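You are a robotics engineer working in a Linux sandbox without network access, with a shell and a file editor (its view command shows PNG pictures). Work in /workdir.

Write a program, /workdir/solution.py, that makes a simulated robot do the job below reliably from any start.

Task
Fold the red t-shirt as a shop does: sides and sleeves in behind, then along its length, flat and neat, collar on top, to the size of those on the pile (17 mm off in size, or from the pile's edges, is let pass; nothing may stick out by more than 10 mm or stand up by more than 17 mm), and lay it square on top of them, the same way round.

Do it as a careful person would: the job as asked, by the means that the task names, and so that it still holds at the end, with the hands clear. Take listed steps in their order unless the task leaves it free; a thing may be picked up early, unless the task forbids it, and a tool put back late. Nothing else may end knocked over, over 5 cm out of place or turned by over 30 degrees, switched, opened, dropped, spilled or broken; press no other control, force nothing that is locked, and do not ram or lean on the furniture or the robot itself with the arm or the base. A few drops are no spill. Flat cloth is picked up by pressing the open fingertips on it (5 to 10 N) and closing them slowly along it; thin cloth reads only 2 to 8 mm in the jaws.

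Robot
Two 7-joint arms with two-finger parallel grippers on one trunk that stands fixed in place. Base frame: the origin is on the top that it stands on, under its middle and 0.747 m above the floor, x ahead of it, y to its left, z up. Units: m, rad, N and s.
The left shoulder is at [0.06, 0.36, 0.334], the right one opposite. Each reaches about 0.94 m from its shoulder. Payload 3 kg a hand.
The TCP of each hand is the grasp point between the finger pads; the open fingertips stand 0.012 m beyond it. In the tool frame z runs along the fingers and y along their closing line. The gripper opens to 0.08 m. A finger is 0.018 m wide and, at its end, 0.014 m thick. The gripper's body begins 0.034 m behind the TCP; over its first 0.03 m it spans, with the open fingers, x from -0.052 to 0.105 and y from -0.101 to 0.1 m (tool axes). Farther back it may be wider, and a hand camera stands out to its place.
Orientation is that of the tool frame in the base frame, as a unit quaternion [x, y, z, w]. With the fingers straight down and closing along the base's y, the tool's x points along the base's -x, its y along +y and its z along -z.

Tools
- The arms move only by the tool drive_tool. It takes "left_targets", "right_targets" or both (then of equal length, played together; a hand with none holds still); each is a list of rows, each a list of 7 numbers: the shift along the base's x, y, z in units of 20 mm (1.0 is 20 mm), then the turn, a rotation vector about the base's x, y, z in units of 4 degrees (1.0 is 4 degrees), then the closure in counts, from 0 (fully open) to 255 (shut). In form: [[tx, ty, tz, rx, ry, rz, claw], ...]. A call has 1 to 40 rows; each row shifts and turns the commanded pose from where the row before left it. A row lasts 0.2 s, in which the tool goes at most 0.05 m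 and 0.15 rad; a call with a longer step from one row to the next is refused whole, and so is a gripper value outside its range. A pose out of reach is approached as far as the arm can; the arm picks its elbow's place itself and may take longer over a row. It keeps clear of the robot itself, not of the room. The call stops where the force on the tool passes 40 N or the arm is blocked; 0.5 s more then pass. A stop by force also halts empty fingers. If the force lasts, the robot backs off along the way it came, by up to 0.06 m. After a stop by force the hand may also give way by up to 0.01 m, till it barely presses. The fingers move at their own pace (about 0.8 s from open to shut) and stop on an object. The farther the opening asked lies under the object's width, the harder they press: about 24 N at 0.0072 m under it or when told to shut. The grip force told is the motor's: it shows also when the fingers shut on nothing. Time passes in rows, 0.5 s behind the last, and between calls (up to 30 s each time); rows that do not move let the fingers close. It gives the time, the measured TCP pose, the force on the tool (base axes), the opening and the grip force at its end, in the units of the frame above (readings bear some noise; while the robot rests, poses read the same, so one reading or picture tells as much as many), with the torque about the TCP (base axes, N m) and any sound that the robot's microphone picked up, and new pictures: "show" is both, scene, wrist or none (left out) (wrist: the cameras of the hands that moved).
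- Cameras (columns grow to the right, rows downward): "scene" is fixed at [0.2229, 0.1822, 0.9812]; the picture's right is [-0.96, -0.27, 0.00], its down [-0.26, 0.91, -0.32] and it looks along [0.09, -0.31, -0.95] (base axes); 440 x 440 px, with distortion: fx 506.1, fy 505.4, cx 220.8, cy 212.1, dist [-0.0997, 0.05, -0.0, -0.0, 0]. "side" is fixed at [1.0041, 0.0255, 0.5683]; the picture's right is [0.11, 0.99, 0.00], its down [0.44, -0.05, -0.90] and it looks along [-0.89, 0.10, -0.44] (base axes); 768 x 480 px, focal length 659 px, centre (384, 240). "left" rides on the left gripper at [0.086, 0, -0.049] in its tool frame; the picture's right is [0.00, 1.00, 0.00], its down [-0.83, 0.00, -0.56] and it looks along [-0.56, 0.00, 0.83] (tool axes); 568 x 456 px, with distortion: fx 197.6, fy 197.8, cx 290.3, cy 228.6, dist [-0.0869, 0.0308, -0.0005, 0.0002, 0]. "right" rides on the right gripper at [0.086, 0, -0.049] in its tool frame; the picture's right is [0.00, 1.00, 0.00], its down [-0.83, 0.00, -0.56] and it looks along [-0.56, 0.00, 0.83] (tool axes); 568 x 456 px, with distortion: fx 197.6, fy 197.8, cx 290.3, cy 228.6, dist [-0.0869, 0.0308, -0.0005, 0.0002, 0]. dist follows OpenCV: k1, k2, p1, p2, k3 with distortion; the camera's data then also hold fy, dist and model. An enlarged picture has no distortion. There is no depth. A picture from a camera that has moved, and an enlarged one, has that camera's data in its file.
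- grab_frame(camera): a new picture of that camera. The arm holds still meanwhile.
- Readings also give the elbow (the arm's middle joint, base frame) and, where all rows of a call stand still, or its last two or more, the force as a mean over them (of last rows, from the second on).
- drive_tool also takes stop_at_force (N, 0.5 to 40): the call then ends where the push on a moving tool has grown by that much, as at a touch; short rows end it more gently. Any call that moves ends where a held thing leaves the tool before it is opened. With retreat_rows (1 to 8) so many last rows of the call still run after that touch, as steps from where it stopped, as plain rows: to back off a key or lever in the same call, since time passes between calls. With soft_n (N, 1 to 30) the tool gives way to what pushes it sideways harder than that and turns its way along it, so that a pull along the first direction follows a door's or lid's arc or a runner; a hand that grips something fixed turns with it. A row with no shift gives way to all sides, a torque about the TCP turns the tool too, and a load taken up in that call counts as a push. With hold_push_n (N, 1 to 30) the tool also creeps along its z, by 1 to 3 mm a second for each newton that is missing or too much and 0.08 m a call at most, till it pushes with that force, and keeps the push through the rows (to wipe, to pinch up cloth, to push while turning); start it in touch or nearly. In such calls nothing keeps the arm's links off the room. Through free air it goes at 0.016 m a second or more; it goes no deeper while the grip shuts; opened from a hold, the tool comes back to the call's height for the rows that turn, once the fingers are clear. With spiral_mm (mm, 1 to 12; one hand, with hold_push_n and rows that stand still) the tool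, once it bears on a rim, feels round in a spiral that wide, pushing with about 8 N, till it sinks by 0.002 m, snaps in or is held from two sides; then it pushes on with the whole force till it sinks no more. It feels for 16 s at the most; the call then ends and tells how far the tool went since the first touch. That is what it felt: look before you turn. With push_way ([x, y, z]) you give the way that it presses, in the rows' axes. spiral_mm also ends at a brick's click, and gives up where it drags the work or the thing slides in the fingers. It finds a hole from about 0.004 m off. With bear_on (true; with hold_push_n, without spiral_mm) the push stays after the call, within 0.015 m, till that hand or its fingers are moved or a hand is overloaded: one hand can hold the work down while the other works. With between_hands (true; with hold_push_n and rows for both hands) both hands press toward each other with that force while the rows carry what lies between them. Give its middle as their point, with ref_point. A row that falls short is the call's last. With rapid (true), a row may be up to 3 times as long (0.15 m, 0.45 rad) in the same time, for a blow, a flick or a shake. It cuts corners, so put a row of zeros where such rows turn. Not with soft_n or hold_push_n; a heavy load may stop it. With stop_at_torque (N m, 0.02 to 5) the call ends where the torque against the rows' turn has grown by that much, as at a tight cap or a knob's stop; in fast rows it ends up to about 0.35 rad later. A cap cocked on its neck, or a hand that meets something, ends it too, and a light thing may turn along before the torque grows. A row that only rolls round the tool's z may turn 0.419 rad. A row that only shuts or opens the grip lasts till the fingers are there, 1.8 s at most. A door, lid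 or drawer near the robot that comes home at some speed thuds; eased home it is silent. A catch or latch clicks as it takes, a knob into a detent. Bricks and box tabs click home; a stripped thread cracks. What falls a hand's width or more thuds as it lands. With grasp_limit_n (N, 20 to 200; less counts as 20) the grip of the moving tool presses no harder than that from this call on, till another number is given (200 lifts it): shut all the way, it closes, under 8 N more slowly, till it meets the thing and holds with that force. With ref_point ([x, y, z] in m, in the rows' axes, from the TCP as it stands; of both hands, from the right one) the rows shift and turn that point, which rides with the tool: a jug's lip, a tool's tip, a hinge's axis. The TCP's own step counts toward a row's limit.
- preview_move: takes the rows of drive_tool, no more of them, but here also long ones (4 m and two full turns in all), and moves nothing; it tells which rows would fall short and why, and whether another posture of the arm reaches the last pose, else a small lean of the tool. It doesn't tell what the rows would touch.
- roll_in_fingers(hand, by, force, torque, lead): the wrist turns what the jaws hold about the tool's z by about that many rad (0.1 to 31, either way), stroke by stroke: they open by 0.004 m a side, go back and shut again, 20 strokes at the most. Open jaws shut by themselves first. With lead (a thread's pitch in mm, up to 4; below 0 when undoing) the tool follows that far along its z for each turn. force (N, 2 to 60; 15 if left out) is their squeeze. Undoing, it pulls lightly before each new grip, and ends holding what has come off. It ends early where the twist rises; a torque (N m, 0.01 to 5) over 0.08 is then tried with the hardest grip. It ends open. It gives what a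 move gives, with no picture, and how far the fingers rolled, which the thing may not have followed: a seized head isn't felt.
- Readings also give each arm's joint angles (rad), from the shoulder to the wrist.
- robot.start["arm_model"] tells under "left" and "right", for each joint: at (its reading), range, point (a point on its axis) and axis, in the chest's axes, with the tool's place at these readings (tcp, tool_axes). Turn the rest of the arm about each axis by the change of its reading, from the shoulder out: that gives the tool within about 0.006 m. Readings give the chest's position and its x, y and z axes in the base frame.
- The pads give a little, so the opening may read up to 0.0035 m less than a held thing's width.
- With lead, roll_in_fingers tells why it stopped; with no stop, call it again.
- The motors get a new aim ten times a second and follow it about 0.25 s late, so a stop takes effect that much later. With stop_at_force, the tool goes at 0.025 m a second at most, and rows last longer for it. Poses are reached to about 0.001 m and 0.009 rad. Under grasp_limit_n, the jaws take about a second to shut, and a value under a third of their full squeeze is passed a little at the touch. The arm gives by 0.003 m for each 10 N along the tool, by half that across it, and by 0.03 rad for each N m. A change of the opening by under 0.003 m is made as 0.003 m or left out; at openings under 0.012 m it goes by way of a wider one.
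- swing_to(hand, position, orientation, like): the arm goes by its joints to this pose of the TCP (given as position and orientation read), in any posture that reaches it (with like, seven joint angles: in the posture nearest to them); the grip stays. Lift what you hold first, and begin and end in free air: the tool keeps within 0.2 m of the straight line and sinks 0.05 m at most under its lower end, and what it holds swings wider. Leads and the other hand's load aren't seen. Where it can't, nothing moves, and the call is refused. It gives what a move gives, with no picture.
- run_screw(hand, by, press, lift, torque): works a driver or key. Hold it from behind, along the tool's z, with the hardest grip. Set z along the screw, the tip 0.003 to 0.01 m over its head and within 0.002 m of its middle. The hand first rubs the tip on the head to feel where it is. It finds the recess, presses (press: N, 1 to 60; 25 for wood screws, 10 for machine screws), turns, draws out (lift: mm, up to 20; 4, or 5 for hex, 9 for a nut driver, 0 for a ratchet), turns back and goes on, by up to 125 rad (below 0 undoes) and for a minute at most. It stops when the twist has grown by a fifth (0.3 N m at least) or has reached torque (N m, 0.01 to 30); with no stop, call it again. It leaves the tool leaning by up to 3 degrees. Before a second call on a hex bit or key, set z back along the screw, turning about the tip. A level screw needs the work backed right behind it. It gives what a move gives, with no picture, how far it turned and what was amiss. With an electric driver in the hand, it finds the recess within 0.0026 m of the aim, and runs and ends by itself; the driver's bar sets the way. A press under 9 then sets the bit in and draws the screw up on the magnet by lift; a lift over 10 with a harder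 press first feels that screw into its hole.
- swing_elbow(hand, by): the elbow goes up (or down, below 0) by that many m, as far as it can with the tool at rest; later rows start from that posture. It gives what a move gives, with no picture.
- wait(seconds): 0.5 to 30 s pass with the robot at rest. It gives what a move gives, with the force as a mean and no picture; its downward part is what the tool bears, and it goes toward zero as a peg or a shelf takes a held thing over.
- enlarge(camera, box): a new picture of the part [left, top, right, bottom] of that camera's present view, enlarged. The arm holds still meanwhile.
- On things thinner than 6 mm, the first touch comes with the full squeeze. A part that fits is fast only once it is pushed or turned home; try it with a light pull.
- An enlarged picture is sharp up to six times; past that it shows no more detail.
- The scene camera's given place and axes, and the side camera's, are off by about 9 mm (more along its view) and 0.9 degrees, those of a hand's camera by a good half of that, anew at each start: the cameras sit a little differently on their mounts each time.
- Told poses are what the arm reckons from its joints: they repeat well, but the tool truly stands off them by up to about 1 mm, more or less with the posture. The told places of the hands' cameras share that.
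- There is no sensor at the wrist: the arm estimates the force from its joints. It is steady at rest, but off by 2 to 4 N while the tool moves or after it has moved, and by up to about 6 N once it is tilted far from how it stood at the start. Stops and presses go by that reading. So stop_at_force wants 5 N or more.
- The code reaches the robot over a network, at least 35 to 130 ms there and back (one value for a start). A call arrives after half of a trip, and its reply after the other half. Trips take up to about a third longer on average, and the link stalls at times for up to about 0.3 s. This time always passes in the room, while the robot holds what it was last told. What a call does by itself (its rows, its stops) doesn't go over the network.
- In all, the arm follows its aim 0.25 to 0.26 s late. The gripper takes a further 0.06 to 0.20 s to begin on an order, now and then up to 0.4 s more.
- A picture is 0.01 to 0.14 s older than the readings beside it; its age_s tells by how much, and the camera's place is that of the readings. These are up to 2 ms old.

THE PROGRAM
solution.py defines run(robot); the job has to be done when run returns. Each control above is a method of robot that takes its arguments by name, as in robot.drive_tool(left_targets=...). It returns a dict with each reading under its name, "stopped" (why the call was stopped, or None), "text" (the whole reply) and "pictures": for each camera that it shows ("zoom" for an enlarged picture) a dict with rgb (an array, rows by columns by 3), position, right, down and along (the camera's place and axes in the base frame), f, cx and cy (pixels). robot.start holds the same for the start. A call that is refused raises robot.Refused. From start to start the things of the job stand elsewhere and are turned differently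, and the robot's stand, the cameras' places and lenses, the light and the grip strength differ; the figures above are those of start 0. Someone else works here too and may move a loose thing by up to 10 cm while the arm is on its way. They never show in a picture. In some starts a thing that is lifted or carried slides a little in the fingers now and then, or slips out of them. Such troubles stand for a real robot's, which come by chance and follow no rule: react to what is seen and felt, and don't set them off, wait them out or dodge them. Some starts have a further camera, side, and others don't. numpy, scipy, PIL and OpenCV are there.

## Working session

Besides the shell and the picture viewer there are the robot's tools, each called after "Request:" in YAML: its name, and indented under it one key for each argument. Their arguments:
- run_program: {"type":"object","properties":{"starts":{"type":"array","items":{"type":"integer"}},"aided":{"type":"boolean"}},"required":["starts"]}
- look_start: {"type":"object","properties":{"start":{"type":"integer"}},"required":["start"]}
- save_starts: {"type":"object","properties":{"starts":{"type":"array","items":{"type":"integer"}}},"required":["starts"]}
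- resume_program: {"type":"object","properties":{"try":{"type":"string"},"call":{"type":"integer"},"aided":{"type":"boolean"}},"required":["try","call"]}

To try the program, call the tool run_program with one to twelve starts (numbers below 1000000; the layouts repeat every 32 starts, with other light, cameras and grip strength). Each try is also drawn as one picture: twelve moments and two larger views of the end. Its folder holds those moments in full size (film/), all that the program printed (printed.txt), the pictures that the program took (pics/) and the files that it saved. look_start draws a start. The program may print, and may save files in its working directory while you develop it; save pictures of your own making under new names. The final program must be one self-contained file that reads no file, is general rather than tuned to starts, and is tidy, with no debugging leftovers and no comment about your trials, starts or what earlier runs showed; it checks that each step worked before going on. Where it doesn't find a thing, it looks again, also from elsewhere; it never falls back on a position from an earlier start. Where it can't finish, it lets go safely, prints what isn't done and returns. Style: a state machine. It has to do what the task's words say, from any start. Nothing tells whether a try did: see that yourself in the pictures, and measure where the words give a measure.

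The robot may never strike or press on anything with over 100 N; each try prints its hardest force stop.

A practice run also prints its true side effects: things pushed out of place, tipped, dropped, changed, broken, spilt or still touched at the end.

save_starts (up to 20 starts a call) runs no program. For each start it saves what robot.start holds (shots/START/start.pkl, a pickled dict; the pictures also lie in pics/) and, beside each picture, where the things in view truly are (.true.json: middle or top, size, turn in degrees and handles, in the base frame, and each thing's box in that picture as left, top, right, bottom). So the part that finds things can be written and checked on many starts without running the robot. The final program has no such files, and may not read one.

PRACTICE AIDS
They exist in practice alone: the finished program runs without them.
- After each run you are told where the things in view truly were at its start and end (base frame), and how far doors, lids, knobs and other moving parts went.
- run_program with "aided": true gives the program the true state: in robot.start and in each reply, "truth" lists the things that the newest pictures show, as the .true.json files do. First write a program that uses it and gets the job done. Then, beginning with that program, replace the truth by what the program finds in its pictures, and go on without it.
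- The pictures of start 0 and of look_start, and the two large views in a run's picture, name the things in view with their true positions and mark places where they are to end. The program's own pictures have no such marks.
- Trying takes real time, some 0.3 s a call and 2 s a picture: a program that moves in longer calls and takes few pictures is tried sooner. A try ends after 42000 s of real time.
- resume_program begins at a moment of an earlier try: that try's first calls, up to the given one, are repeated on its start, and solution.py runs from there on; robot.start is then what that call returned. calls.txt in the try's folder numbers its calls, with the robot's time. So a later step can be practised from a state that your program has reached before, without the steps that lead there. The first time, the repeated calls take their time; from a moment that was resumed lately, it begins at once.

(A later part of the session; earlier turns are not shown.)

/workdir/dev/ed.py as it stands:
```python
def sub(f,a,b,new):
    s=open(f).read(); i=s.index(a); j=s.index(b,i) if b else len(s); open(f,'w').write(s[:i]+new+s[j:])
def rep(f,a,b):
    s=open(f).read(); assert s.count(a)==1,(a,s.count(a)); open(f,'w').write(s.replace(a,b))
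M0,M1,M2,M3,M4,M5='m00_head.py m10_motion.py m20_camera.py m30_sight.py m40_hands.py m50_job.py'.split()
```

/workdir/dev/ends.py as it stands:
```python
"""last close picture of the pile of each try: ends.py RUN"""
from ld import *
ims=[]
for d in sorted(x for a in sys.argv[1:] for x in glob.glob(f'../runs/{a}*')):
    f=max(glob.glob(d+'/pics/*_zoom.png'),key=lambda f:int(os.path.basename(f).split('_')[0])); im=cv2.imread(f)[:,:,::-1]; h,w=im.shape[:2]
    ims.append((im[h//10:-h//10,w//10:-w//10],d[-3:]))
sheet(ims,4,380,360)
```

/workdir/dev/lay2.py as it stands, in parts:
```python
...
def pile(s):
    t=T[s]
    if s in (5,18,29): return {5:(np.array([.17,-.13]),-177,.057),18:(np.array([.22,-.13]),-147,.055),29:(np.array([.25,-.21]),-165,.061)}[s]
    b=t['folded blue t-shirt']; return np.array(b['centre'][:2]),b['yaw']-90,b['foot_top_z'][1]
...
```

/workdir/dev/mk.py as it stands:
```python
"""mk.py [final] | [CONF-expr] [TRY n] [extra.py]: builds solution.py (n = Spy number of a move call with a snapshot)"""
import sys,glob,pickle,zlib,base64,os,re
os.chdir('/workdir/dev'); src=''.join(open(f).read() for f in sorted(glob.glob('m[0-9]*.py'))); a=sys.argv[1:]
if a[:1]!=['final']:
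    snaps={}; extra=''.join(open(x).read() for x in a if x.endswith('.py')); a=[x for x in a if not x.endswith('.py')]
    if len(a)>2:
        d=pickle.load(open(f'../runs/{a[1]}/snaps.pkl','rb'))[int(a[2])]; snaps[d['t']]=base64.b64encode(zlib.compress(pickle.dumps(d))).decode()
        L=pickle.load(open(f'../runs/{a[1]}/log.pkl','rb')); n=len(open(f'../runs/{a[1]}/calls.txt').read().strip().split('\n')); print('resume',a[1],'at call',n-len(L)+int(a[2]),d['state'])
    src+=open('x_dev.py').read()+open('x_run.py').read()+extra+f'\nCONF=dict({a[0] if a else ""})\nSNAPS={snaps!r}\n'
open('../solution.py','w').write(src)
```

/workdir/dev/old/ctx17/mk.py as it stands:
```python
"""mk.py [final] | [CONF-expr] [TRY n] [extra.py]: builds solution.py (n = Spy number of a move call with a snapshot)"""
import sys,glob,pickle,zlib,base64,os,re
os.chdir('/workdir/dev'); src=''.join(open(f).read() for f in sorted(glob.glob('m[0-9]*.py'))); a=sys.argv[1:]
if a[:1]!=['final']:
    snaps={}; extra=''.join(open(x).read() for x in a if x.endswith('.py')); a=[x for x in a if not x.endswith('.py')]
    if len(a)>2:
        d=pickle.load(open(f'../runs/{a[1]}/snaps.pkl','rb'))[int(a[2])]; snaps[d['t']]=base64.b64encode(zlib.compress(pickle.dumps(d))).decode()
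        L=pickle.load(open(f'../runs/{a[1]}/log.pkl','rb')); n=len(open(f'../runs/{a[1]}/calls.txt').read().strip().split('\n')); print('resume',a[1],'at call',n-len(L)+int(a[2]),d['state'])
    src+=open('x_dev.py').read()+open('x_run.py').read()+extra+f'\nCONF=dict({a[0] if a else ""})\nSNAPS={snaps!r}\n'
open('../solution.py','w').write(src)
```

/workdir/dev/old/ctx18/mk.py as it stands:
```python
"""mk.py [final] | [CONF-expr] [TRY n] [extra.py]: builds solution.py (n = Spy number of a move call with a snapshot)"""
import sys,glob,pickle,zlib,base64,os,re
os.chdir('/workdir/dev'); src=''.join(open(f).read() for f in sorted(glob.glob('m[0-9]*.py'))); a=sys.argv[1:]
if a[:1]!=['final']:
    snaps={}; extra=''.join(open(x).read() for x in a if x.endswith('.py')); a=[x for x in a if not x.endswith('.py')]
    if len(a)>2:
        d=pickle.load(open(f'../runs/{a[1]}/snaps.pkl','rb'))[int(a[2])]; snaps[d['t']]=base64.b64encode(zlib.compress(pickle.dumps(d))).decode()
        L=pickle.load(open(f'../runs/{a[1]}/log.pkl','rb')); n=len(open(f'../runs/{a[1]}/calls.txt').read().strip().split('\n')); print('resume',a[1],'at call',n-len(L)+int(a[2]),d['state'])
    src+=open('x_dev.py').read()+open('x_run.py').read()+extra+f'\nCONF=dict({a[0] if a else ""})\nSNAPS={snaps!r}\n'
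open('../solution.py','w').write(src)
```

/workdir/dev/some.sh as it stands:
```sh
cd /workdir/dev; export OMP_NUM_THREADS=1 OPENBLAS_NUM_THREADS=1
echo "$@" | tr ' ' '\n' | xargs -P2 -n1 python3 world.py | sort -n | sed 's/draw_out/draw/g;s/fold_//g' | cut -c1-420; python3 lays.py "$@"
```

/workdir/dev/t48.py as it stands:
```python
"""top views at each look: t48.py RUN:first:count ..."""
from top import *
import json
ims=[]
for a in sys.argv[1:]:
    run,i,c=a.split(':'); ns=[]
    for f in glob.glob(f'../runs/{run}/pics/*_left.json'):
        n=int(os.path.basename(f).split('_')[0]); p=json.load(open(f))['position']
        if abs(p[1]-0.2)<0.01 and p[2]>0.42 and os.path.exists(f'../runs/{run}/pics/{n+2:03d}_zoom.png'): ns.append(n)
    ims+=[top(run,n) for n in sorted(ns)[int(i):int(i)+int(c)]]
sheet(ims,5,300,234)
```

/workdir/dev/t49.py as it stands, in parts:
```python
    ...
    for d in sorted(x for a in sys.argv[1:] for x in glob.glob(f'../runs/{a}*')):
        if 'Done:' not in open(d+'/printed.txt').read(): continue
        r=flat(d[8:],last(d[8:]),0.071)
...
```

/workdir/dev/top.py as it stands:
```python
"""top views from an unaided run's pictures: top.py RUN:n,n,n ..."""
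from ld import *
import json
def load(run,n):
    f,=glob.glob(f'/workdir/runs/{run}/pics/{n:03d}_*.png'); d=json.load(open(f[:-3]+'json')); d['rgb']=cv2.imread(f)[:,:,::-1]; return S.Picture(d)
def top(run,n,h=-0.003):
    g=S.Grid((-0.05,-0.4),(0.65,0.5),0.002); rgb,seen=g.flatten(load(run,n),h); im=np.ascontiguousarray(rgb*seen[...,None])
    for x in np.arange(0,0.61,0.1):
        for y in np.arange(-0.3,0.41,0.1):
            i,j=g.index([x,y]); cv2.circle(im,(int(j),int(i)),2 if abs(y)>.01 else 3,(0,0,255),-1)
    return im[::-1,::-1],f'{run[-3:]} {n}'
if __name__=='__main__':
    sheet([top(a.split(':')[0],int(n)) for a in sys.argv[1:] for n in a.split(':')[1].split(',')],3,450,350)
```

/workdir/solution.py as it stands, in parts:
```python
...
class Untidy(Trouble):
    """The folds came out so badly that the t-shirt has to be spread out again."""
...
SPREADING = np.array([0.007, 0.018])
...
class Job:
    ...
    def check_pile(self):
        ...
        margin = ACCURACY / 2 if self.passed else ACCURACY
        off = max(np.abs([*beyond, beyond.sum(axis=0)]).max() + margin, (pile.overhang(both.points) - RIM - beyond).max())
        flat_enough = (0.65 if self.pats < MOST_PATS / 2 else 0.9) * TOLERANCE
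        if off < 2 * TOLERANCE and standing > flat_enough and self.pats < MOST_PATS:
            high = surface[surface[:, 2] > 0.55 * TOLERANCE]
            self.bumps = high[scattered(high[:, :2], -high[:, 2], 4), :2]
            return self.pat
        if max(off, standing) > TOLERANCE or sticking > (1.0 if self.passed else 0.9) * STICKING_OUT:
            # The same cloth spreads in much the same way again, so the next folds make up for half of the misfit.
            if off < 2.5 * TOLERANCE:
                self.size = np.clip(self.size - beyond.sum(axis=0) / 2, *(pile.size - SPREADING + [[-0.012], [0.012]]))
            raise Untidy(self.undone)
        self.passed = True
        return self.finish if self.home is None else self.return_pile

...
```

View /workdir/v/a.png

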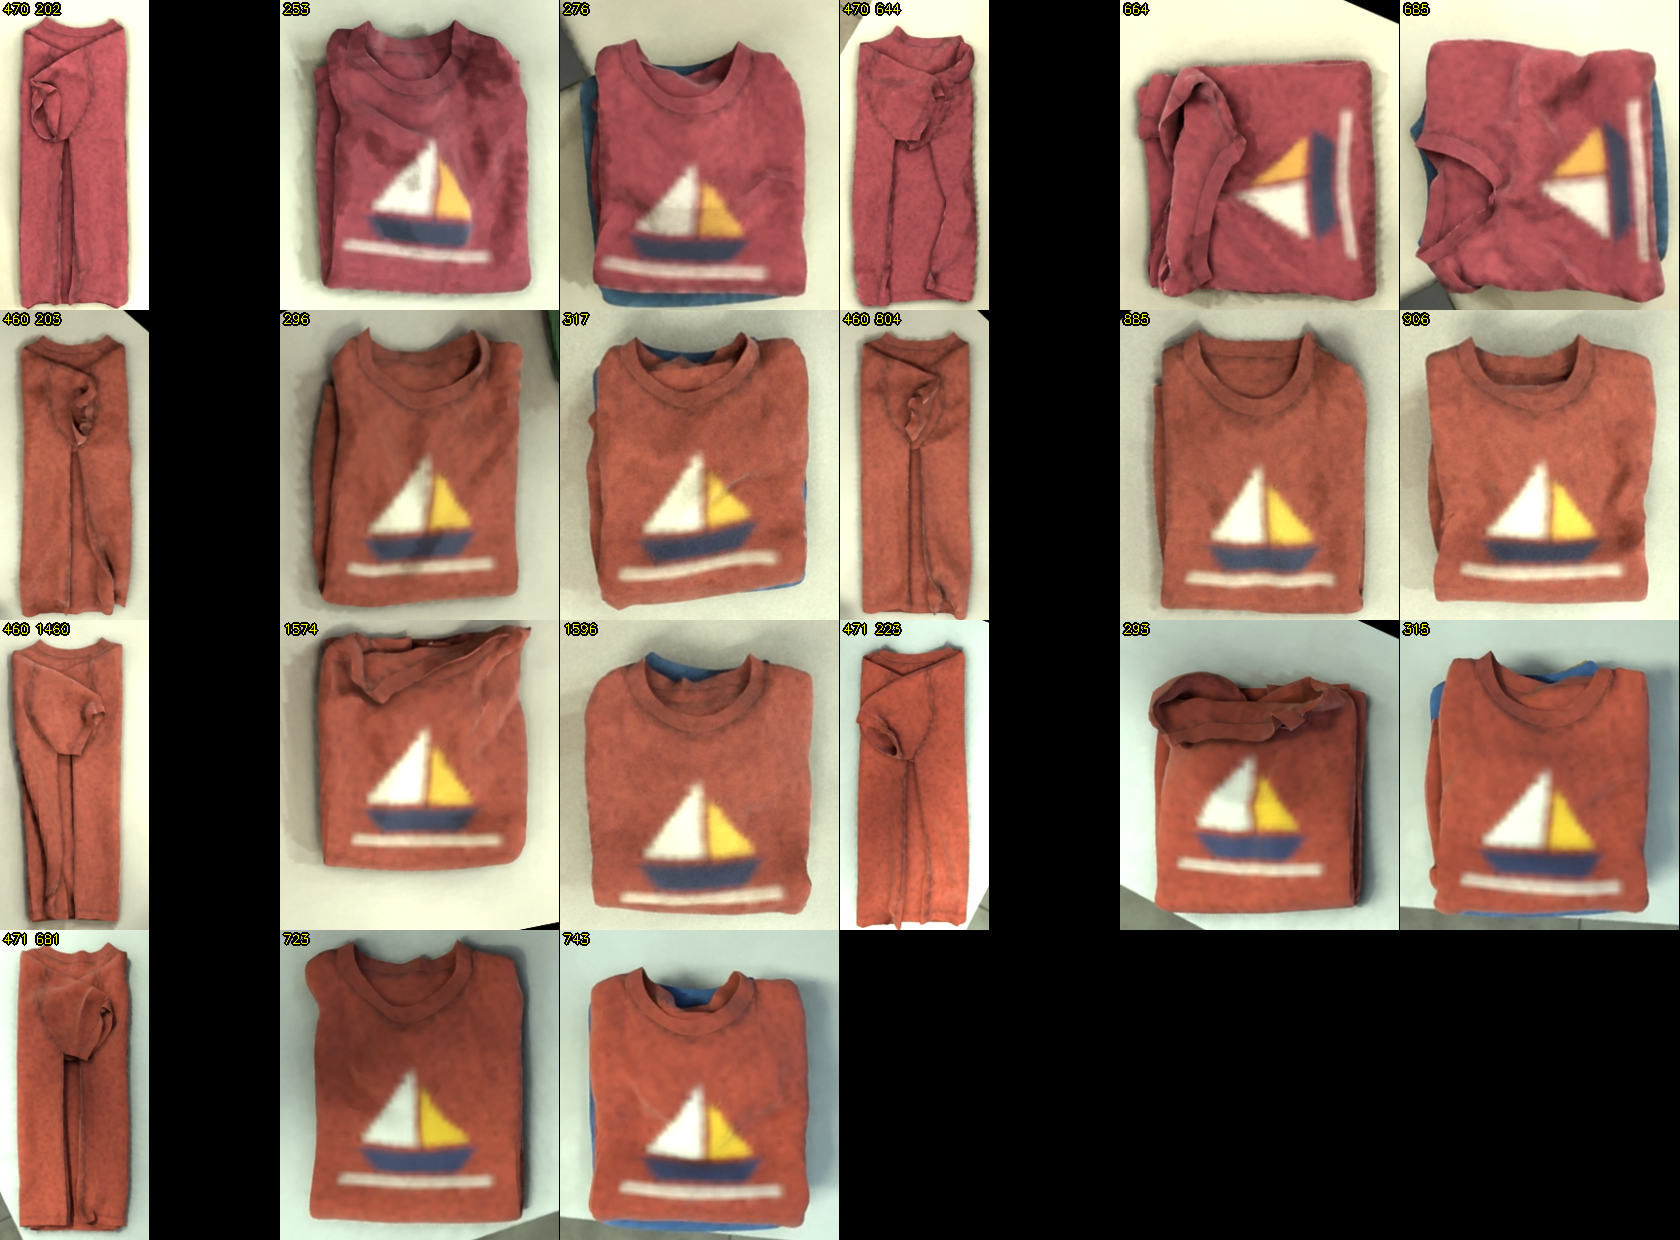

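```bash
cd /workdir/dev; cat > /tmp/w/x.py <<'E'
from ed import *
sub(M5,'            # The same cloth spreads in much','            raise Untidy(self.undone)','''            # The same cloth tends to spread alike again, so the next folds make up for a part of the misfit.
            self.size = np.clip(self.size - beyond.sum(axis=0) / 4, *(pile.size - SPREADING + [[-0.006], [0.006]]))
''')
E
python3 - < /tmp/w/x.py; python3 mk.py final; sed -n '/def check_pile/,/def pat/p' ../solution.py; (timeout 300 sh some.sh 13 2>&1 | tail -2 | cut -c250-); cp ../solution.py old/solution_092.py
```

```text
    def check_pile(self):
        """Measures how far the shirt stands up, and compares its edges with those of the pile under it."""
        bench, pile = self.bench, self.bench.pile
        self.resume = self.check_pile
        if not self.pats:
            bench.rest()
        pictures = bench.look_down(pile.middle, pile.top, STEREO)
        shirt, both = bench.look_at_pile(is_red, is_red_or_blue, pictures=pictures[-1:])
        if not shirt.area or pile.beside(shirt.points).min() > 0:
            return self.check_packet
        self.undone = "the t-shirt does not lie flat and square on the pile"
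        self.outline, beyond = shirt, pile.overhang(shirt.points) - RIM
        surface = pile.surface(pictures, 0.0, 0.06)
        surface = surface[shirt.depth(surface[:, :2]) > 0.012] - THICKNESS * UP
        standing = np.percentile(surface[:, 2], 99) if len(surface) else math.inf
        sticking = shirt.protrusion(pictures[-1], pile.frame, pile.size)
        print(f"edges beyond those of the pile: {np.round(1000 * beyond.T).astype(int).tolist()} mm, "
              f"sticking out: {1000 * sticking:.0f} mm, standing up: {1000 * standing:.0f} mm")
        # A second look only has to confirm the first, so it needs less of a margin.
        margin = ACCURACY / 2 if self.passed else ACCURACY
        off = max(np.abs([*beyond, beyond.sum(axis=0)]).max() + margin, (pile.overhang(both.points) - RIM - beyond).max())
        flat_enough = (0.65 if self.pats < MOST_PATS / 2 else 0.9) * TOLERANCE
        if off < 2 * TOLERANCE and standing > flat_enough and self.pats < MOST_PATS:
            high = surface[surface[:, 2] > 0.55 * TOLERANCE]
            self.bumps = high[scattered(high[:, :2], -high[:, 2], 4), :2]
            return self.pat
        if max(off, standing) > TOLERANCE or sticking > (1.0 if self.passed else 0.9) * STICKING_OUT:
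            # The same cloth tends to spread alike again, so the next folds make up for a part of the misfit.
            self.size = np.clip(self.size - beyond.sum(axis=0) / 4, *(pile.size - SPREADING + [[-0.006], [0.006]]))
            raise Untidy(self.undone)
        self.passed = True
        return self.finish if self.home is None else self.return_pile

    def pat(self):
 4 4 12 fetch_pile [0.020034554016147225, 0.00908936991072973] 0 12 carry 12 pat return_pile
```

Request:
run_program:
  starts: [472,473,474,475,476,477,478,479,480,481,555,557]

```text
start 472: the program ran to its end; ended at 428 s after 316 calls; force stops 1, the hardest at 50 N; side effects: none; picture: runs/092_start472/film.png
truly, at the start (base frame, m): red t-shirt middle [0.301, 0.054, 0.014], its own corners (two of the hem, then the upper outer ends) [[0.356, 0.063, -0.004], [0.296, 0.05, -0.006], [0.287, 0.123, -0.006], [0.312, -0.068, -0.006]], the middle of its top edge [0.248, 0.033, -0.005], 22% lying open; folded blue t-shirt middle [0.287, 0.447, 0.045], turned 60.0 degrees; folded yellow t-shirt middle [0.281, 0.45, 0.023], turned 61.0 degrees; folded green t-shirt middle [0.284, 0.442, 0.003], turned 58.0 degrees
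truly, at the end (base frame, m): red t-shirt middle [0.312, 0.449, 0.067], its own corners (two of the hem, then the upper outer ends) [[0.248, 0.47, 0.062], [0.25, 0.493, 0.062], [0.241, 0.438, 0.069], [0.293, 0.508, 0.069]], the middle of its top edge [0.207, 0.493, 0.057], 28% lying open; folded blue t-shirt middle [0.304, 0.456, 0.045], turned 61.0 degrees
edges beyond those of the pile: [[-4, 6], [-2, 10]] mm, sticking out: 3 mm, standing up: 18 mm
edges beyond those of the pile: [[2, 8], [-3, 10]] mm, sticking out: 3 mm, standing up: 12 mm
edges beyond those of the pile: [[2, 8], [-4, 11]] mm, sticking out: 3 mm, standing up: 10 mm
edges beyond those of the pile: [[2, 8], [-4, 11]] mm, sticking out: 4 mm, standing up: 11 mm
Done: the red t-shirt lies folded on the pile.

start 473: the program ran to its end; ended at 515 s after 386 calls; force stops 0; side effects: none; picture: runs/092_start473/film.png
truly, at the start (base frame, m): red t-shirt middle [0.249, 0.093, 0.016], its own corners (two of the hem, then the upper outer ends) [[0.301, 0.112, -0.003], [0.244, 0.087, -0.004], [0.221, 0.157, -0.004], [0.283, -0.026, -0.004]], the middle of its top edge [0.2, 0.061, -0.004], 22% lying open; folded blue t-shirt middle [0.299, 0.39, 0.046], turned 105.0 degrees; folded yellow t-shirt middle [0.287, 0.386, 0.025], turned 106.0 degrees; folded green t-shirt middle [0.294, 0.381, 0.005], turned 103.0 degrees
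truly, at the end (base frame, m): red t-shirt middle [0.309, 0.398, 0.07], its own corners (two of the hem, then the upper outer ends) [[0.243, 0.349, 0.071], [0.242, 0.384, 0.069], [0.275, 0.442, 0.065], [0.263, 0.445, 0.073]], the middle of its top edge [0.209, 0.367, 0.059], 25% lying open; folded blue t-shirt middle [0.299, 0.39, 0.046], turned 105.0 degrees; folded yellow t-shirt middle [0.287, 0.386, 0.025], turned 106.0 degrees; folded green t-shirt middle [0.294, 0.381, 0.005], turned 103.0 degrees
fold_length: a pinch took no cloth
edges beyond those of the pile: [[-9, -1], [-3, -7]] mm, sticking out: 6 mm, standing up: 23 mm
edges beyond those of the pile: [[-3, 1], [-4, -9]] mm, sticking out: 4 mm, standing up: 14 mm
edges beyond those of the pile: [[-3, 1], [-2, -10]] mm, sticking out: 2 mm, standing up: 13 mm
edges beyond those of the pile: [[-2, 1], [-1, -11]] mm, sticking out: 4 mm, standing up: 11 mm
Done: the red t-shirt lies folded on the pile.

start 474: the program ran to its end; ended at 663 s after 449 calls; force stops 0; side effects: none; picture: runs/092_start474/film.png
truly, at the start (base frame, m): red t-shirt middle [0.218, -0.125, 0.014], its own corners (two of the hem, then the upper outer ends) [[0.178, -0.164, -0.005], [0.22, -0.118, -0.006], [0.27, -0.172, -0.007], [0.137, -0.032, -0.006]], the middle of its top edge [0.249, -0.076, -0.006], 22% lying open; folded blue t-shirt middle [0.244, -0.577, 0.044], turned -59.0 degrees; folded yellow t-shirt middle [0.254, -0.573, 0.023], turned -58.0 degrees; folded green t-shirt middle [0.246, -0.569, 0.002], turned -61.0 degrees
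truly, at the end (base frame, m): red t-shirt middle [0.242, -0.576, 0.065], its own corners (two of the hem, then the upper outer ends) [[0.294, -0.518, 0.061], [0.311, -0.551, 0.062], [0.258, -0.492, 0.066], [0.316, -0.6, 0.069]], the middle of its top edge [0.343, -0.515, 0.056], 28% lying open
edges beyond those of the pile: [[-3, 3], [-1, -5]] mm, sticking out: 3 mm, standing up: 19 mm
edges beyond those of the pile: [[6, 4], [-1, -4]] mm, sticking out: 3 mm, standing up: 12 mm
edges beyond those of the pile: [[6, 6], [-1, -4]] mm, sticking out: 2 mm, standing up: 10 mm
edges beyond those of the pile: [[7, 3], [-5, -6]] mm, sticking out: 4 mm, standing up: 12 mm
edges beyond those of the pile: [[7, 4], [-4, -6]] mm, sticking out: 4 mm, standing up: 12 mm
edges beyond those of the pile: [[7, 6], [-3, -4]] mm, sticking out: 4 mm, standing up: 11 mm
Done: the red t-shirt lies folded on the pile.

start 475: the program ran to its end; ended at 1386 s after 1036 calls; force stops 1, the hardest at 40 N; side effects: none; picture: runs/092_start475/film.png
truly, at the start (base frame, m): red t-shirt middle [0.2, -0.117, 0.012], its own corners (two of the hem, then the upper outer ends) [[0.248, -0.087, -0.007], [0.197, -0.123, -0.008], [0.16, -0.059, -0.009], [0.258, -0.226, -0.008]], the middle of its top edge [0.159, -0.157, -0.008], 22% lying open; folded blue t-shirt middle [0.296, 0.268, 0.042], turned 101.0 degrees; folded yellow t-shirt middle [0.284, 0.263, 0.021], turned 102.0 degrees; folded green t-shirt middle [0.291, 0.261, 0.0], turned 100.0 degrees
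truly, at the end (base frame, m): red t-shirt middle [0.322, 0.266, 0.065], its own corners (two of the hem, then the upper outer ends) [[0.246, 0.245, 0.064], [0.247, 0.256, 0.061], [0.276, 0.216, 0.067], [0.27, 0.292, 0.068]], the middle of its top edge [0.23, 0.244, 0.054], 25% lying open; folded blue t-shirt middle [0.311, 0.262, 0.042], turned 96.0 degrees; folded yellow t-shirt middle [0.298, 0.263, 0.021], turned 98.0 degrees; folded green t-shirt middle [0.305, 0.264, 0.0], turned 98.0 degrees
make_room: a move was stopped: stopped in row 5 (left hand): the force on the tool passed its limit at 40 N (the readings are from after the stop); the commanded pose is now the measured one
edges beyond those of the pile: [[-23, 14], [4, -4]] mm, sticking out: 7 mm, standing up: 20 mm
edges beyond those of the pile: [[-15, 15], [6, -9]] mm, sticking out: 2 mm, standing up: 14 mm
edges beyond those of the pile: [[-13, 15], [7, -9]] mm, sticking out: 2 mm, standing up: 8 mm
check_pile: the t-shirt does not lie flat and square on the pile
draw_out: the t-shirt is no longer where it was seen
edges beyond those of the pile: [[-11, -3], [1, -8]] mm, sticking out: 2 mm, standing up: 25 mm
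edges beyond those of the pile: [[-2, -3], [0, -10]] mm, sticking out: 5 mm, standing up: 16 mm
edges beyond those of the pile: [[-1, -3], [0, -10]] mm, sticking out: 4 mm, standing up: 12 mm
edges beyond those of the pile: [[-1, -3], [0, -10]] mm, sticking out: 4 mm, standing up: 12 mm
edges beyond those of the pile: [[0, -4], [-1, -10]] mm, sticking out: 4 mm, standing up: 12 mm
edges beyond those of the pile: [[1, -2], [-3, -3]] mm, sticking out: 4 mm, standing up: 12 mm
edges beyond those of the pile: [[2, -1], [-3, -3]] mm, sticking out: 2 mm, standing up: 12 mm
edges beyond those of the pile: [[2, -1], [-4, -3]] mm, sticking out: 2 mm, standing up: 12 mm
Done: the red t-shirt lies folded on the pile.

start 476: the program ran to its end; ended at 1459 s after 1004 calls; force stops 1, the hardest at 55 N; side effects: none; picture: runs/092_start476/film.png
truly, at the start (base frame, m): red t-shirt middle [0.217, -0.037, 0.016], its own corners (two of the hem, then the upper outer ends) [[0.273, -0.033, -0.003], [0.211, -0.041, -0.005], [0.208, 0.033, -0.005], [0.218, -0.16, -0.005]], the middle of its top edge [0.162, -0.054, -0.004], 22% lying open; folded blue t-shirt middle [0.388, 0.37, 0.046], turned 53.0 degrees; folded yellow t-shirt middle [0.382, 0.373, 0.025], turned 54.0 degrees; folded green t-shirt middle [0.384, 0.365, 0.004], turned 51.0 degrees
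truly, at the end (base frame, m): red t-shirt middle [0.404, 0.361, 0.068], its own corners (two of the hem, then the upper outer ends) [[0.331, 0.385, 0.064], [0.347, 0.387, 0.067], [0.328, 0.381, 0.068], [0.357, 0.413, 0.07]], the middle of its top edge [0.309, 0.415, 0.058], 27% lying open; folded blue t-shirt middle [0.39, 0.372, 0.046], turned 52.0 degrees; folded yellow t-shirt middle [0.384, 0.375, 0.025], turned 53.0 degrees; folded green t-shirt middle [0.385, 0.367, 0.004], turned 51.0 degrees
fold_length: a pinch took no cloth
edges beyond those of the pile: [[-9, 8], [5, 1]] mm, sticking out: 4 mm, standing up: 17 mm
edges beyond those of the pile: [[2, 8], [5, 1]] mm, sticking out: 4 mm, standing up: 12 mm
edges beyond those of the pile: [[2, 9], [5, 0]] mm, sticking out: 5 mm, standing up: 10 mm
return_pile: the pile has not come all the way
edges beyond those of the pile: [[8, 4], [9, 10]] mm, sticking out: 16 mm, standing up: 19 mm
edges beyond those of the pile: [[6, 4], [10, 10]] mm, sticking out: 13 mm, standing up: 11 mm
check_pile: the t-shirt does not lie flat and square on the pile
edges beyond those of the pile: [[0, -6], [6, -4]] mm, sticking out: 8 mm, standing up: 26 mm
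edges beyond those of the pile: [[8, -6], [6, -4]] mm, sticking out: 7 mm, standing up: 19 mm
edges beyond those of the pile: [[10, -5], [7, -4]] mm, sticking out: 8 mm, standing up: 11 mm
edges beyond those of the pile: [[5, 2], [1, 1]] mm, sticking out: 8 mm, standing up: 12 mm
edges beyond those of the pile: [[5, 2], [1, 1]] mm, sticking out: 7 mm, standing up: 9 mm
Done: the red t-shirt lies folded on the pile.

start 477: the program ran to its end; ended at 618 s after 454 calls; force stops 1, the hardest at 49 N; side effects: none; picture: runs/092_start477/film.png
truly, at the start (base frame, m): red t-shirt middle [0.219, 0.08, 0.021], its own corners (two of the hem, then the upper outer ends) [[0.172, 0.05, 0.002], [0.222, 0.086, 0.001], [0.26, 0.023, 0.0], [0.159, 0.188, 0.001]], the middle of its top edge [0.259, 0.121, 0.001], 22% lying open
truly, at the end (base frame, m): red t-shirt middle [0.257, -0.253, 0.074], its own corners (two of the hem, then the upper outer ends) [[0.315, -0.193, 0.063], [0.321, -0.233, 0.071], [0.284, -0.306, 0.07], [0.314, -0.28, 0.079]], the middle of its top edge [0.349, -0.183, 0.065], 27% lying open; folded blue t-shirt middle [0.272, -0.244, 0.051], turned -64.0 degrees; folded yellow t-shirt middle [0.282, -0.239, 0.03], turned -63.0 degrees
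edges beyond those of the pile: [[0, -3], [-3, 1]] mm, sticking out: 3 mm, standing up: 22 mm
edges beyond those of the pile: [[8, -3], [-3, 2]] mm, sticking out: 3 mm, standing up: 14 mm
edges beyond those of the pile: [[8, -2], [-3, 2]] mm, sticking out: 3 mm, standing up: 13 mm
edges beyond those of the pile: [[9, -2], [-3, 3]] mm, sticking out: 3 mm, standing up: 14 mm
edges beyond those of the pile: [[6, 3], [0, 0]] mm, sticking out: 2 mm, standing up: 13 mm
edges beyond those of the pile: [[6, 3], [0, 0]] mm, sticking out: 3 mm, standing up: 13 mm
edges beyond those of the pile: [[6, 5], [0, 0]] mm, sticking out: 3 mm, standing up: 13 mm
Done: the red t-shirt lies folded on the pile.

start 478: the program ran to its end; ended at 507 s after 367 calls; force stops 0; side effects: none; picture: runs/092_start478/film.png
truly, at the start (base frame, m): red t-shirt middle [0.215, -0.028, 0.018], its own corners (two of the hem, then the upper outer ends) [[0.27, -0.025, 0.0], [0.209, -0.032, -0.002], [0.207, 0.041, -0.002], [0.214, -0.151, -0.002]], the middle of its top edge [0.159, -0.044, -0.002], 22% lying open; folded blue t-shirt middle [0.388, 0.39, 0.049], turned 70.0 degrees; folded yellow t-shirt middle [0.38, 0.402, 0.027], turned 71.0 degrees; folded green t-shirt middle [0.384, 0.393, 0.007], turned 68.0 degrees
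truly, at the end (base frame, m): red t-shirt middle [0.397, 0.388, 0.071], its own corners (two of the hem, then the upper outer ends) [[0.306, 0.406, 0.062], [0.325, 0.418, 0.07], [0.414, 0.424, 0.068], [0.384, 0.463, 0.074]], the middle of its top edge [0.292, 0.426, 0.061], 25% lying open; folded blue t-shirt middle [0.388, 0.39, 0.049], turned 70.0 degrees; folded yellow t-shirt middle [0.38, 0.402, 0.027], turned 71.0 degrees; folded green t-shirt middle [0.384, 0.393, 0.007], turned 68.0 degrees
slide: the t-shirt is no longer where it was seen
edges beyond those of the pile: [[-13, -1], [-8, -1]] mm, sticking out: 4 mm, standing up: 20 mm
edges beyond those of the pile: [[-2, -1], [-8, -7]] mm, sticking out: 2 mm, standing up: 13 mm
edges beyond those of the pile: [[-4, -3], [-5, -8]] mm, sticking out: 3 mm, standing up: 12 mm
edges beyond those of the pile: [[-4, -2], [-6, -8]] mm, sticking out: 3 mm, standing up: 10 mm
Done: the red t-shirt lies folded on the pile.

start 479: the program ran to its end; ended at 1044 s after 704 calls; force stops 0; side effects: none; picture: runs/092_start479/film.png
truly, at the start (base frame, m): red t-shirt middle [0.301, 0.019, 0.016], its own corners (two of the hem, then the upper outer ends) [[0.357, 0.013, -0.003], [0.295, 0.016, -0.004], [0.305, 0.089, -0.005], [0.28, -0.103, -0.004]], the middle of its top edge [0.244, 0.012, -0.004], 22% lying open; folded blue t-shirt middle [0.38, 0.415, 0.046], turned 80.0 degrees; folded yellow t-shirt middle [0.368, 0.418, 0.025], turned 81.0 degrees; folded green t-shirt middle [0.376, 0.414, 0.004], turned 79.0 degrees
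truly, at the end (base frame, m): red t-shirt middle [0.395, 0.415, 0.069], its own corners (two of the hem, then the upper outer ends) [[0.325, 0.401, 0.059], [0.329, 0.414, 0.061], [0.327, 0.406, 0.07], [0.387, 0.443, 0.076]], the middle of its top edge [0.299, 0.418, 0.058], 25% lying open; folded blue t-shirt middle [0.381, 0.415, 0.046], turned 80.0 degrees; folded yellow t-shirt middle [0.368, 0.418, 0.025], turned 81.0 degrees; folded green t-shirt middle [0.376, 0.414, 0.004], turned 79.0 degrees
slide: the t-shirt is no longer where it was seen
edges beyond those of the pile: [[-13, -14], [-2, -3]] mm, sticking out: 8 mm, standing up: 25 mm
edges beyond those of the pile: [[-6, -12], [-4, -2]] mm, sticking out: 6 mm, standing up: 14 mm
edges beyond those of the pile: [[-5, -12], [-5, -2]] mm, sticking out: 4 mm, standing up: 14 mm
edges beyond those of the pile: [[-5, -12], [-4, -2]] mm, sticking out: 4 mm, standing up: 13 mm
check_pile: the t-shirt does not lie flat and square on the pile
slide: the t-shirt is no longer where it was seen
edges beyond those of the pile: [[-9, -5], [9, -3]] mm, sticking out: 9 mm, standing up: 26 mm
edges beyond those of the pile: [[0, -4], [10, -3]] mm, sticking out: 10 mm, standing up: 16 mm
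edges beyond those of the pile: [[2, -5], [11, -3]] mm, sticking out: 9 mm, standing up: 13 mm
edges beyond those of the pile: [[3, -5], [11, -4]] mm, sticking out: 8 mm, standing up: 14 mm
Done: the red t-shirt lies folded on the pile.

start 480: the program ran to its end; ended at 1118 s after 752 calls; force stops 0; side effects: none; picture: runs/092_start480/film.png
truly, at the start (base frame, m): red t-shirt middle [0.292, 0.045, 0.014], its own corners (two of the hem, then the upper outer ends) [[0.328, 0.087, -0.004], [0.291, 0.038, -0.006], [0.236, 0.087, -0.006], [0.38, -0.041, -0.006]], the middle of its top edge [0.265, -0.006, -0.005], 22% lying open; folded blue t-shirt middle [0.279, 0.497, 0.045], turned 71.0 degrees; folded yellow t-shirt middle [0.271, 0.503, 0.023], turned 72.0 degrees; folded green t-shirt middle [0.275, 0.494, 0.003], turned 70.0 degrees
truly, at the end (base frame, m): red t-shirt middle [0.288, 0.498, 0.068], its own corners (two of the hem, then the upper outer ends) [[0.222, 0.514, 0.066], [0.235, 0.539, 0.065], [0.217, 0.485, 0.066], [0.262, 0.566, 0.076]], the middle of its top edge [0.181, 0.528, 0.057], 27% lying open
edges beyond those of the pile: [[-14, -4], [4, -4]] mm, sticking out: 8 mm, standing up: 21 mm
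edges beyond those of the pile: [[-5, -2], [5, -5]] mm, sticking out: 9 mm, standing up: 11 mm
check_pile: the t-shirt does not lie flat and square on the pile
draw_out: the t-shirt is no longer where it was seen
draw_out: a pinch took no cloth
draw_out: the t-shirt is no longer where it was seen
edges beyond those of the pile: [[-12, 1], [8, -2]] mm, sticking out: 4 mm, standing up: 21 mm
edges beyond those of the pile: [[-6, 3], [9, -3]] mm, sticking out: 5 mm, standing up: 16 mm
edges beyond those of the pile: [[-5, 3], [10, -3]] mm, sticking out: 5 mm, standing up: 11 mm
Done: the red t-shirt lies folded on the pile.

start 481: the program ran to its end; ended at 2596 s after 1705 calls; force stops 0; side effects: none; picture: runs/092_start481/film.png
truly, at the start (base frame, m): red t-shirt middle [0.221, 0.137, 0.02], its own corners (two of the hem, then the upper outer ends) [[0.274, 0.153, 0.001], [0.216, 0.132, 0.0], [0.197, 0.203, -0.001], [0.248, 0.017, -0.001]], the middle of its top edge [0.17, 0.109, 0.0], 22% lying open; folded blue t-shirt middle [0.216, 0.567, 0.05], turned 83.0 degrees; folded yellow t-shirt middle [0.206, 0.577, 0.029], turned 84.0 degrees; folded green t-shirt middle [0.212, 0.571, 0.008], turned 81.0 degrees
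truly, at the end (base frame, m): red t-shirt middle [0.234, 0.553, 0.071], its own corners (two of the hem, then the upper outer ends) [[0.178, 0.529, 0.073], [0.216, 0.564, 0.07], [0.166, 0.535, 0.061], [0.16, 0.57, 0.065]], the middle of its top edge [0.111, 0.566, 0.047], 29% lying open; folded blue t-shirt middle [0.232, 0.54, 0.05], turned 83.0 degrees; folded yellow t-shirt middle [0.222, 0.55, 0.029], turned 84.0 degrees; folded green t-shirt middle [0.227, 0.544, 0.008], turned 81.0 degrees; pink peg arm middle [0.376, -0.924, 0.043], turned -177.0 degrees
fold_length: a pinch took no cloth
slide: the t-shirt is no longer where it was seen
edges beyond those of the pile: [[-15, 5], [-2, -8]] mm, sticking out: 4 mm, standing up: 27 mm
edges beyond those of the pile: [[-10, 7], [-1, -8]] mm, sticking out: 3 mm, standing up: 21 mm
edges beyond those of the pile: [[-4, 7], [-2, -7]] mm, sticking out: 4 mm, standing up: 19 mm
edges beyond those of the pile: [[-3, 7], [-2, -8]] mm, sticking out: 4 mm, standing up: 18 mm
edges beyond those of the pile: [[-2, 7], [-2, -8]] mm, sticking out: 4 mm, standing up: 19 mm
edges beyond those of the pile: [[-1, 7], [-2, -8]] mm, sticking out: 4 mm, standing up: 18 mm
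edges beyond those of the pile: [[-2, 7], [-2, -8]] mm, sticking out: 3 mm, standing up: 18 mm
check_pile: the t-shirt does not lie flat and square on the pile
spread: a pinch took no cloth
fold_length: a move was stopped: stopped in row 15 (left hand): the held thing left the tool; the commanded pose is now the measured one
check_folds: a side fold is not straight
carry: not enough reach for the right arm near [0.29 0.25 0.28]
edges beyond those of the pile: [[-5, -21], [5, -6]] mm, sticking out: 6 mm, standing up: 25 mm
edges beyond those of the pile: [[4, -20], [5, -9]] mm, sticking out: 4 mm, standing up: 15 mm
edges beyond those of the pile: [[5, -17], [5, -9]] mm, sticking out: 3 mm, standing up: 12 mm
edges beyond those of the pile: [[5, -18], [6, -10]] mm, sticking out: 3 mm, standing up: 12 mm
edges beyond those of the pile: [[5, -18], [6, -10]] mm, sticking out: 3 mm, standing up: 12 mm
check_pile: the t-shirt does not lie flat and square on the pile
fold_length: a pinch took no cloth
edges beyond those of the pile: [[-5, 6], [14, -2]] mm, sticking out: 4 mm, standing up: 19 mm
edges beyond those of the pile: [[4, 7], [14, -4]] mm, sticking out: 4 mm, standing up: 12 mm
edges beyond those of the pile: [[6, 8], [14, -5]] mm, sticking out: 7 mm, standing up: 11 mm
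check_pile: the t-shirt does not lie flat and square on the pile
Not done: the t-shirt does not lie flat and square on the pile.

start 555: the program ran to its end; ended at 719 s after 500 calls; force stops 0; side effects: none; picture: runs/092_start555/film.png
truly, at the start (base frame, m): red t-shirt middle [0.235, 0.182, 0.018], its own corners (two of the hem, then the upper outer ends) [[0.289, 0.194, 0.0], [0.23, 0.177, -0.002], [0.215, 0.249, -0.002], [0.254, 0.06, -0.002]], the middle of its top edge [0.183, 0.157, -0.002], 22% lying open; folded blue t-shirt middle [0.192, 0.569, 0.049], turned 102.0 degrees; folded yellow t-shirt middle [0.182, 0.572, 0.027], turned 104.0 degrees; folded green t-shirt middle [0.189, 0.566, 0.007], turned 101.0 degrees
truly, at the end (base frame, m): red t-shirt middle [0.219, 0.577, 0.071], its own corners (two of the hem, then the upper outer ends) [[0.159, 0.545, 0.061], [0.159, 0.581, 0.066], [0.189, 0.52, 0.081], [0.181, 0.591, 0.075]], the middle of its top edge [0.113, 0.548, 0.068], 27% lying open
edges beyond those of the pile: [[-15, -3], [-7, 8]] mm, sticking out: 7 mm, standing up: 26 mm
edges beyond those of the pile: [[-3, -2], [-8, 5]] mm, sticking out: 3 mm, standing up: 21 mm
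edges beyond those of the pile: [[-2, -1], [-7, 6]] mm, sticking out: 4 mm, standing up: 15 mm
edges beyond those of the pile: [[-1, -1], [-7, 7]] mm, sticking out: 4 mm, standing up: 14 mm
edges beyond those of the pile: [[0, -2], [0, -1]] mm, sticking out: 3 mm, standing up: 14 mm
edges beyond those of the pile: [[1, -2], [0, -1]] mm, sticking out: 3 mm, standing up: 14 mm
edges beyond those of the pile: [[1, -2], [-1, -1]] mm, sticking out: 3 mm, standing up: 13 mm
Done: the red t-shirt lies folded on the pile.

start 557: the program ran to its end; ended at 1784 s after 1148 calls; force stops 2, the hardest at 52 N; side effects: none; picture: runs/092_start557/film.png
truly, at the start (base frame, m): red t-shirt middle [0.248, 0.168, 0.013], its own corners (two of the hem, then the upper outer ends) [[0.304, 0.17, -0.006], [0.242, 0.165, -0.008], [0.242, 0.238, -0.008], [0.244, 0.045, -0.008]], the middle of its top edge [0.192, 0.154, -0.007], 22% lying open; folded blue t-shirt middle [0.273, 0.456, 0.043], turned 66.0 degrees; folded yellow t-shirt middle [0.266, 0.459, 0.022], turned 67.0 degrees; folded green t-shirt middle [0.27, 0.45, 0.001], turned 65.0 degrees
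truly, at the end (base frame, m): red t-shirt middle [0.31, 0.46, 0.066], its own corners (two of the hem, then the upper outer ends) [[0.237, 0.458, 0.06], [0.256, 0.473, 0.066], [0.302, 0.52, 0.062], [0.292, 0.522, 0.074]], the middle of its top edge [0.203, 0.498, 0.055], 27% lying open; folded blue t-shirt middle [0.299, 0.462, 0.043], turned 69.0 degrees
fold_length: a move was stopped: a hand fell short
fold_length: a move was stopped: a hand fell short
fold_length: a move was stopped: a hand fell short
fold_length: a move was stopped: a hand fell short
fold_length: a move was stopped: a hand fell short
fold_length: a move was stopped: a hand fell short
smooth: not enough reach for the left arm near [0.45 0.03 0.  ]
edges beyond those of the pile: [[-3, -6], [0, 5]] mm, sticking out: 5 mm, standing up: 32 mm
edges beyond those of the pile: [[-1, -4], [-4, 5]] mm, sticking out: 6 mm, standing up: 21 mm
edges beyond those of the pile: [[5, -4], [-2, 4]] mm, sticking out: 6 mm, standing up: 18 mm
edges beyond those of the pile: [[6, -4], [-3, 4]] mm, sticking out: 5 mm, standing up: 19 mm
edges beyond those of the pile: [[5, -2], [-3, 4]] mm, sticking out: 5 mm, standing up: 17 mm
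edges beyond those of the pile: [[6, -3], [-3, 4]] mm, sticking out: 5 mm, standing up: 15 mm
edges beyond those of the pile: [[6, -4], [-3, 4]] mm, sticking out: 5 mm, standing up: 14 mm
edges beyond those of the pile: [[6, -4], [-3, 4]] mm, sticking out: 5 mm, standing up: 17 mm
edges beyond those of the pile: [[7, -4], [-3, 3]] mm, sticking out: 5 mm, standing up: 17 mm
edges beyond those of the pile: [[7, -4], [-2, 3]] mm, sticking out: 4 mm, standing up: 15 mm
Done: the red t-shirt lies folded on the pile.
```

```bash
cd /workdir/dev; cmp ../solution.py old/solution_092.py && echo same; mkdir -p /tmp/w; sed -i "s/        if 'Done:' not in open(d+'\/printed.txt').read(): continue/        if 'edges' not in open(d+'\/printed.txt').read(): continue/" t49.py; python3 t49.py 092; cp ../v/a.png ../v/flat092.png; python3 ends.py 092; for d in ../runs/092*; do echo $d $(stat -c %y $d/film.png | cut -c12-19) $(tail -1 $d/calls.txt); done
```

```text
same
../runs/092_start472 00:00:00 316 428.1 s drive_tool
../runs/092_start473 00:00:00 386 515.4 s drive_tool
../runs/092_start474 00:00:00 449 663.2 s drive_tool
../runs/092_start475 00:00:00 1036 1386.5 s drive_tool
../runs/092_start476 00:00:00 1004 1459.4 s drive_tool
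../runs/092_start477 00:00:00 454 618.0 s drive_tool
../runs/092_start478 00:00:00 367 506.5 s drive_tool
../runs/092_start479 00:00:00 704 1043.7 s drive_tool
../runs/092_start480 00:00:00 752 1117.7 s drive_tool
../runs/092_start481 00:00:00 1705 2595.6 s enlarge
../runs/092_start555 00:00:00 500 718.7 s drive_tool
../runs/092_start557 00:00:00 1134 1784.0 s drive_tool
```

View /workdir/v/flat092.png

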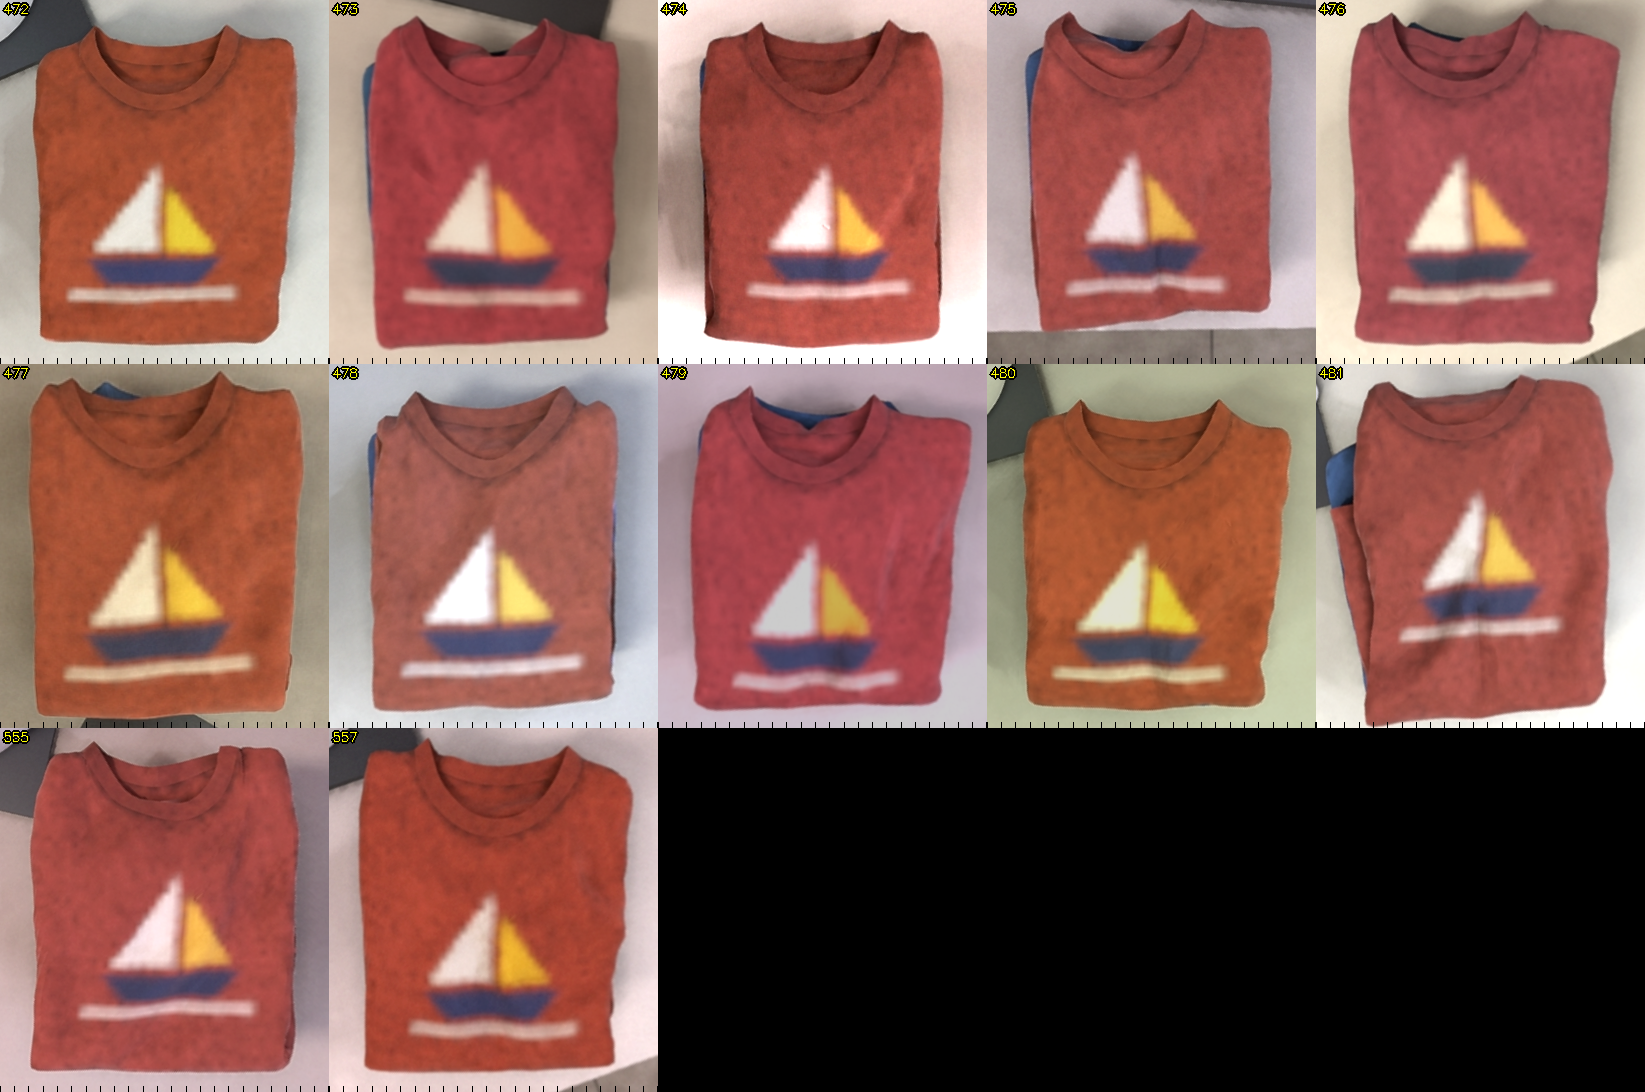

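```bash
cd /workdir/dev; stat -c '%n | %w | %z' ../runs/089_start460 ../runs/089_start460/film.png ../runs/089_start464/film.png ../runs/092_start4{72,74,75,81} ../runs/092_start4{72,74,75,81}/film.png ../runs/092_start557/film.png; uptime; python3 t48.py 092_start481:14:30
```

```text
../runs/089_start460 | 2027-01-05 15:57:05.979098959 +0000 | 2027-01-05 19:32:35.659644312 +0000
../runs/089_start460/film.png | 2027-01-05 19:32:35.511644306 +0000 | 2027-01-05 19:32:35.511644306 +0000
../runs/089_start464/film.png | 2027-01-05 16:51:25.887236457 +0000 | 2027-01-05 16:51:25.887236457 +0000
../runs/092_start472 | 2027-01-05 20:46:39.319831738 +0000 | 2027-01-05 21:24:39.088906184 +0000
../runs/092_start474 | 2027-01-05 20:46:39.523831747 +0000 | 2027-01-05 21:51:13.556973436 +0000
../runs/092_start475 | 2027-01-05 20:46:27.995831260 +0000 | 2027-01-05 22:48:17.601117857 +0000
../runs/092_start481 | 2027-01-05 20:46:27.515831240 +0000 | 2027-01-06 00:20:04.025350109 +0000
../runs/092_start472/film.png | 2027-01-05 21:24:39.040906182 +0000 | 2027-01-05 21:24:39.040906182 +0000
../runs/092_start474/film.png | 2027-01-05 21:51:13.500973434 +0000 | 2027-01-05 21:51:13.500973434 +0000
../runs/092_start475/film.png | 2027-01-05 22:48:17.269117843 +0000 | 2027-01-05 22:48:17.273117843 +0000
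../runs/092_start481/film.png | 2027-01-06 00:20:03.861350102 +0000 | 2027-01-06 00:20:03.861350102 +0000
../runs/092_start557/film.png | 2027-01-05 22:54:02.493132404 +0000 | 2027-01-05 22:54:02.493132404 +0000
 05:37:16 up 1 day, 22:30,  0 users,  load average: 0.06, 0.01, 0.00
```

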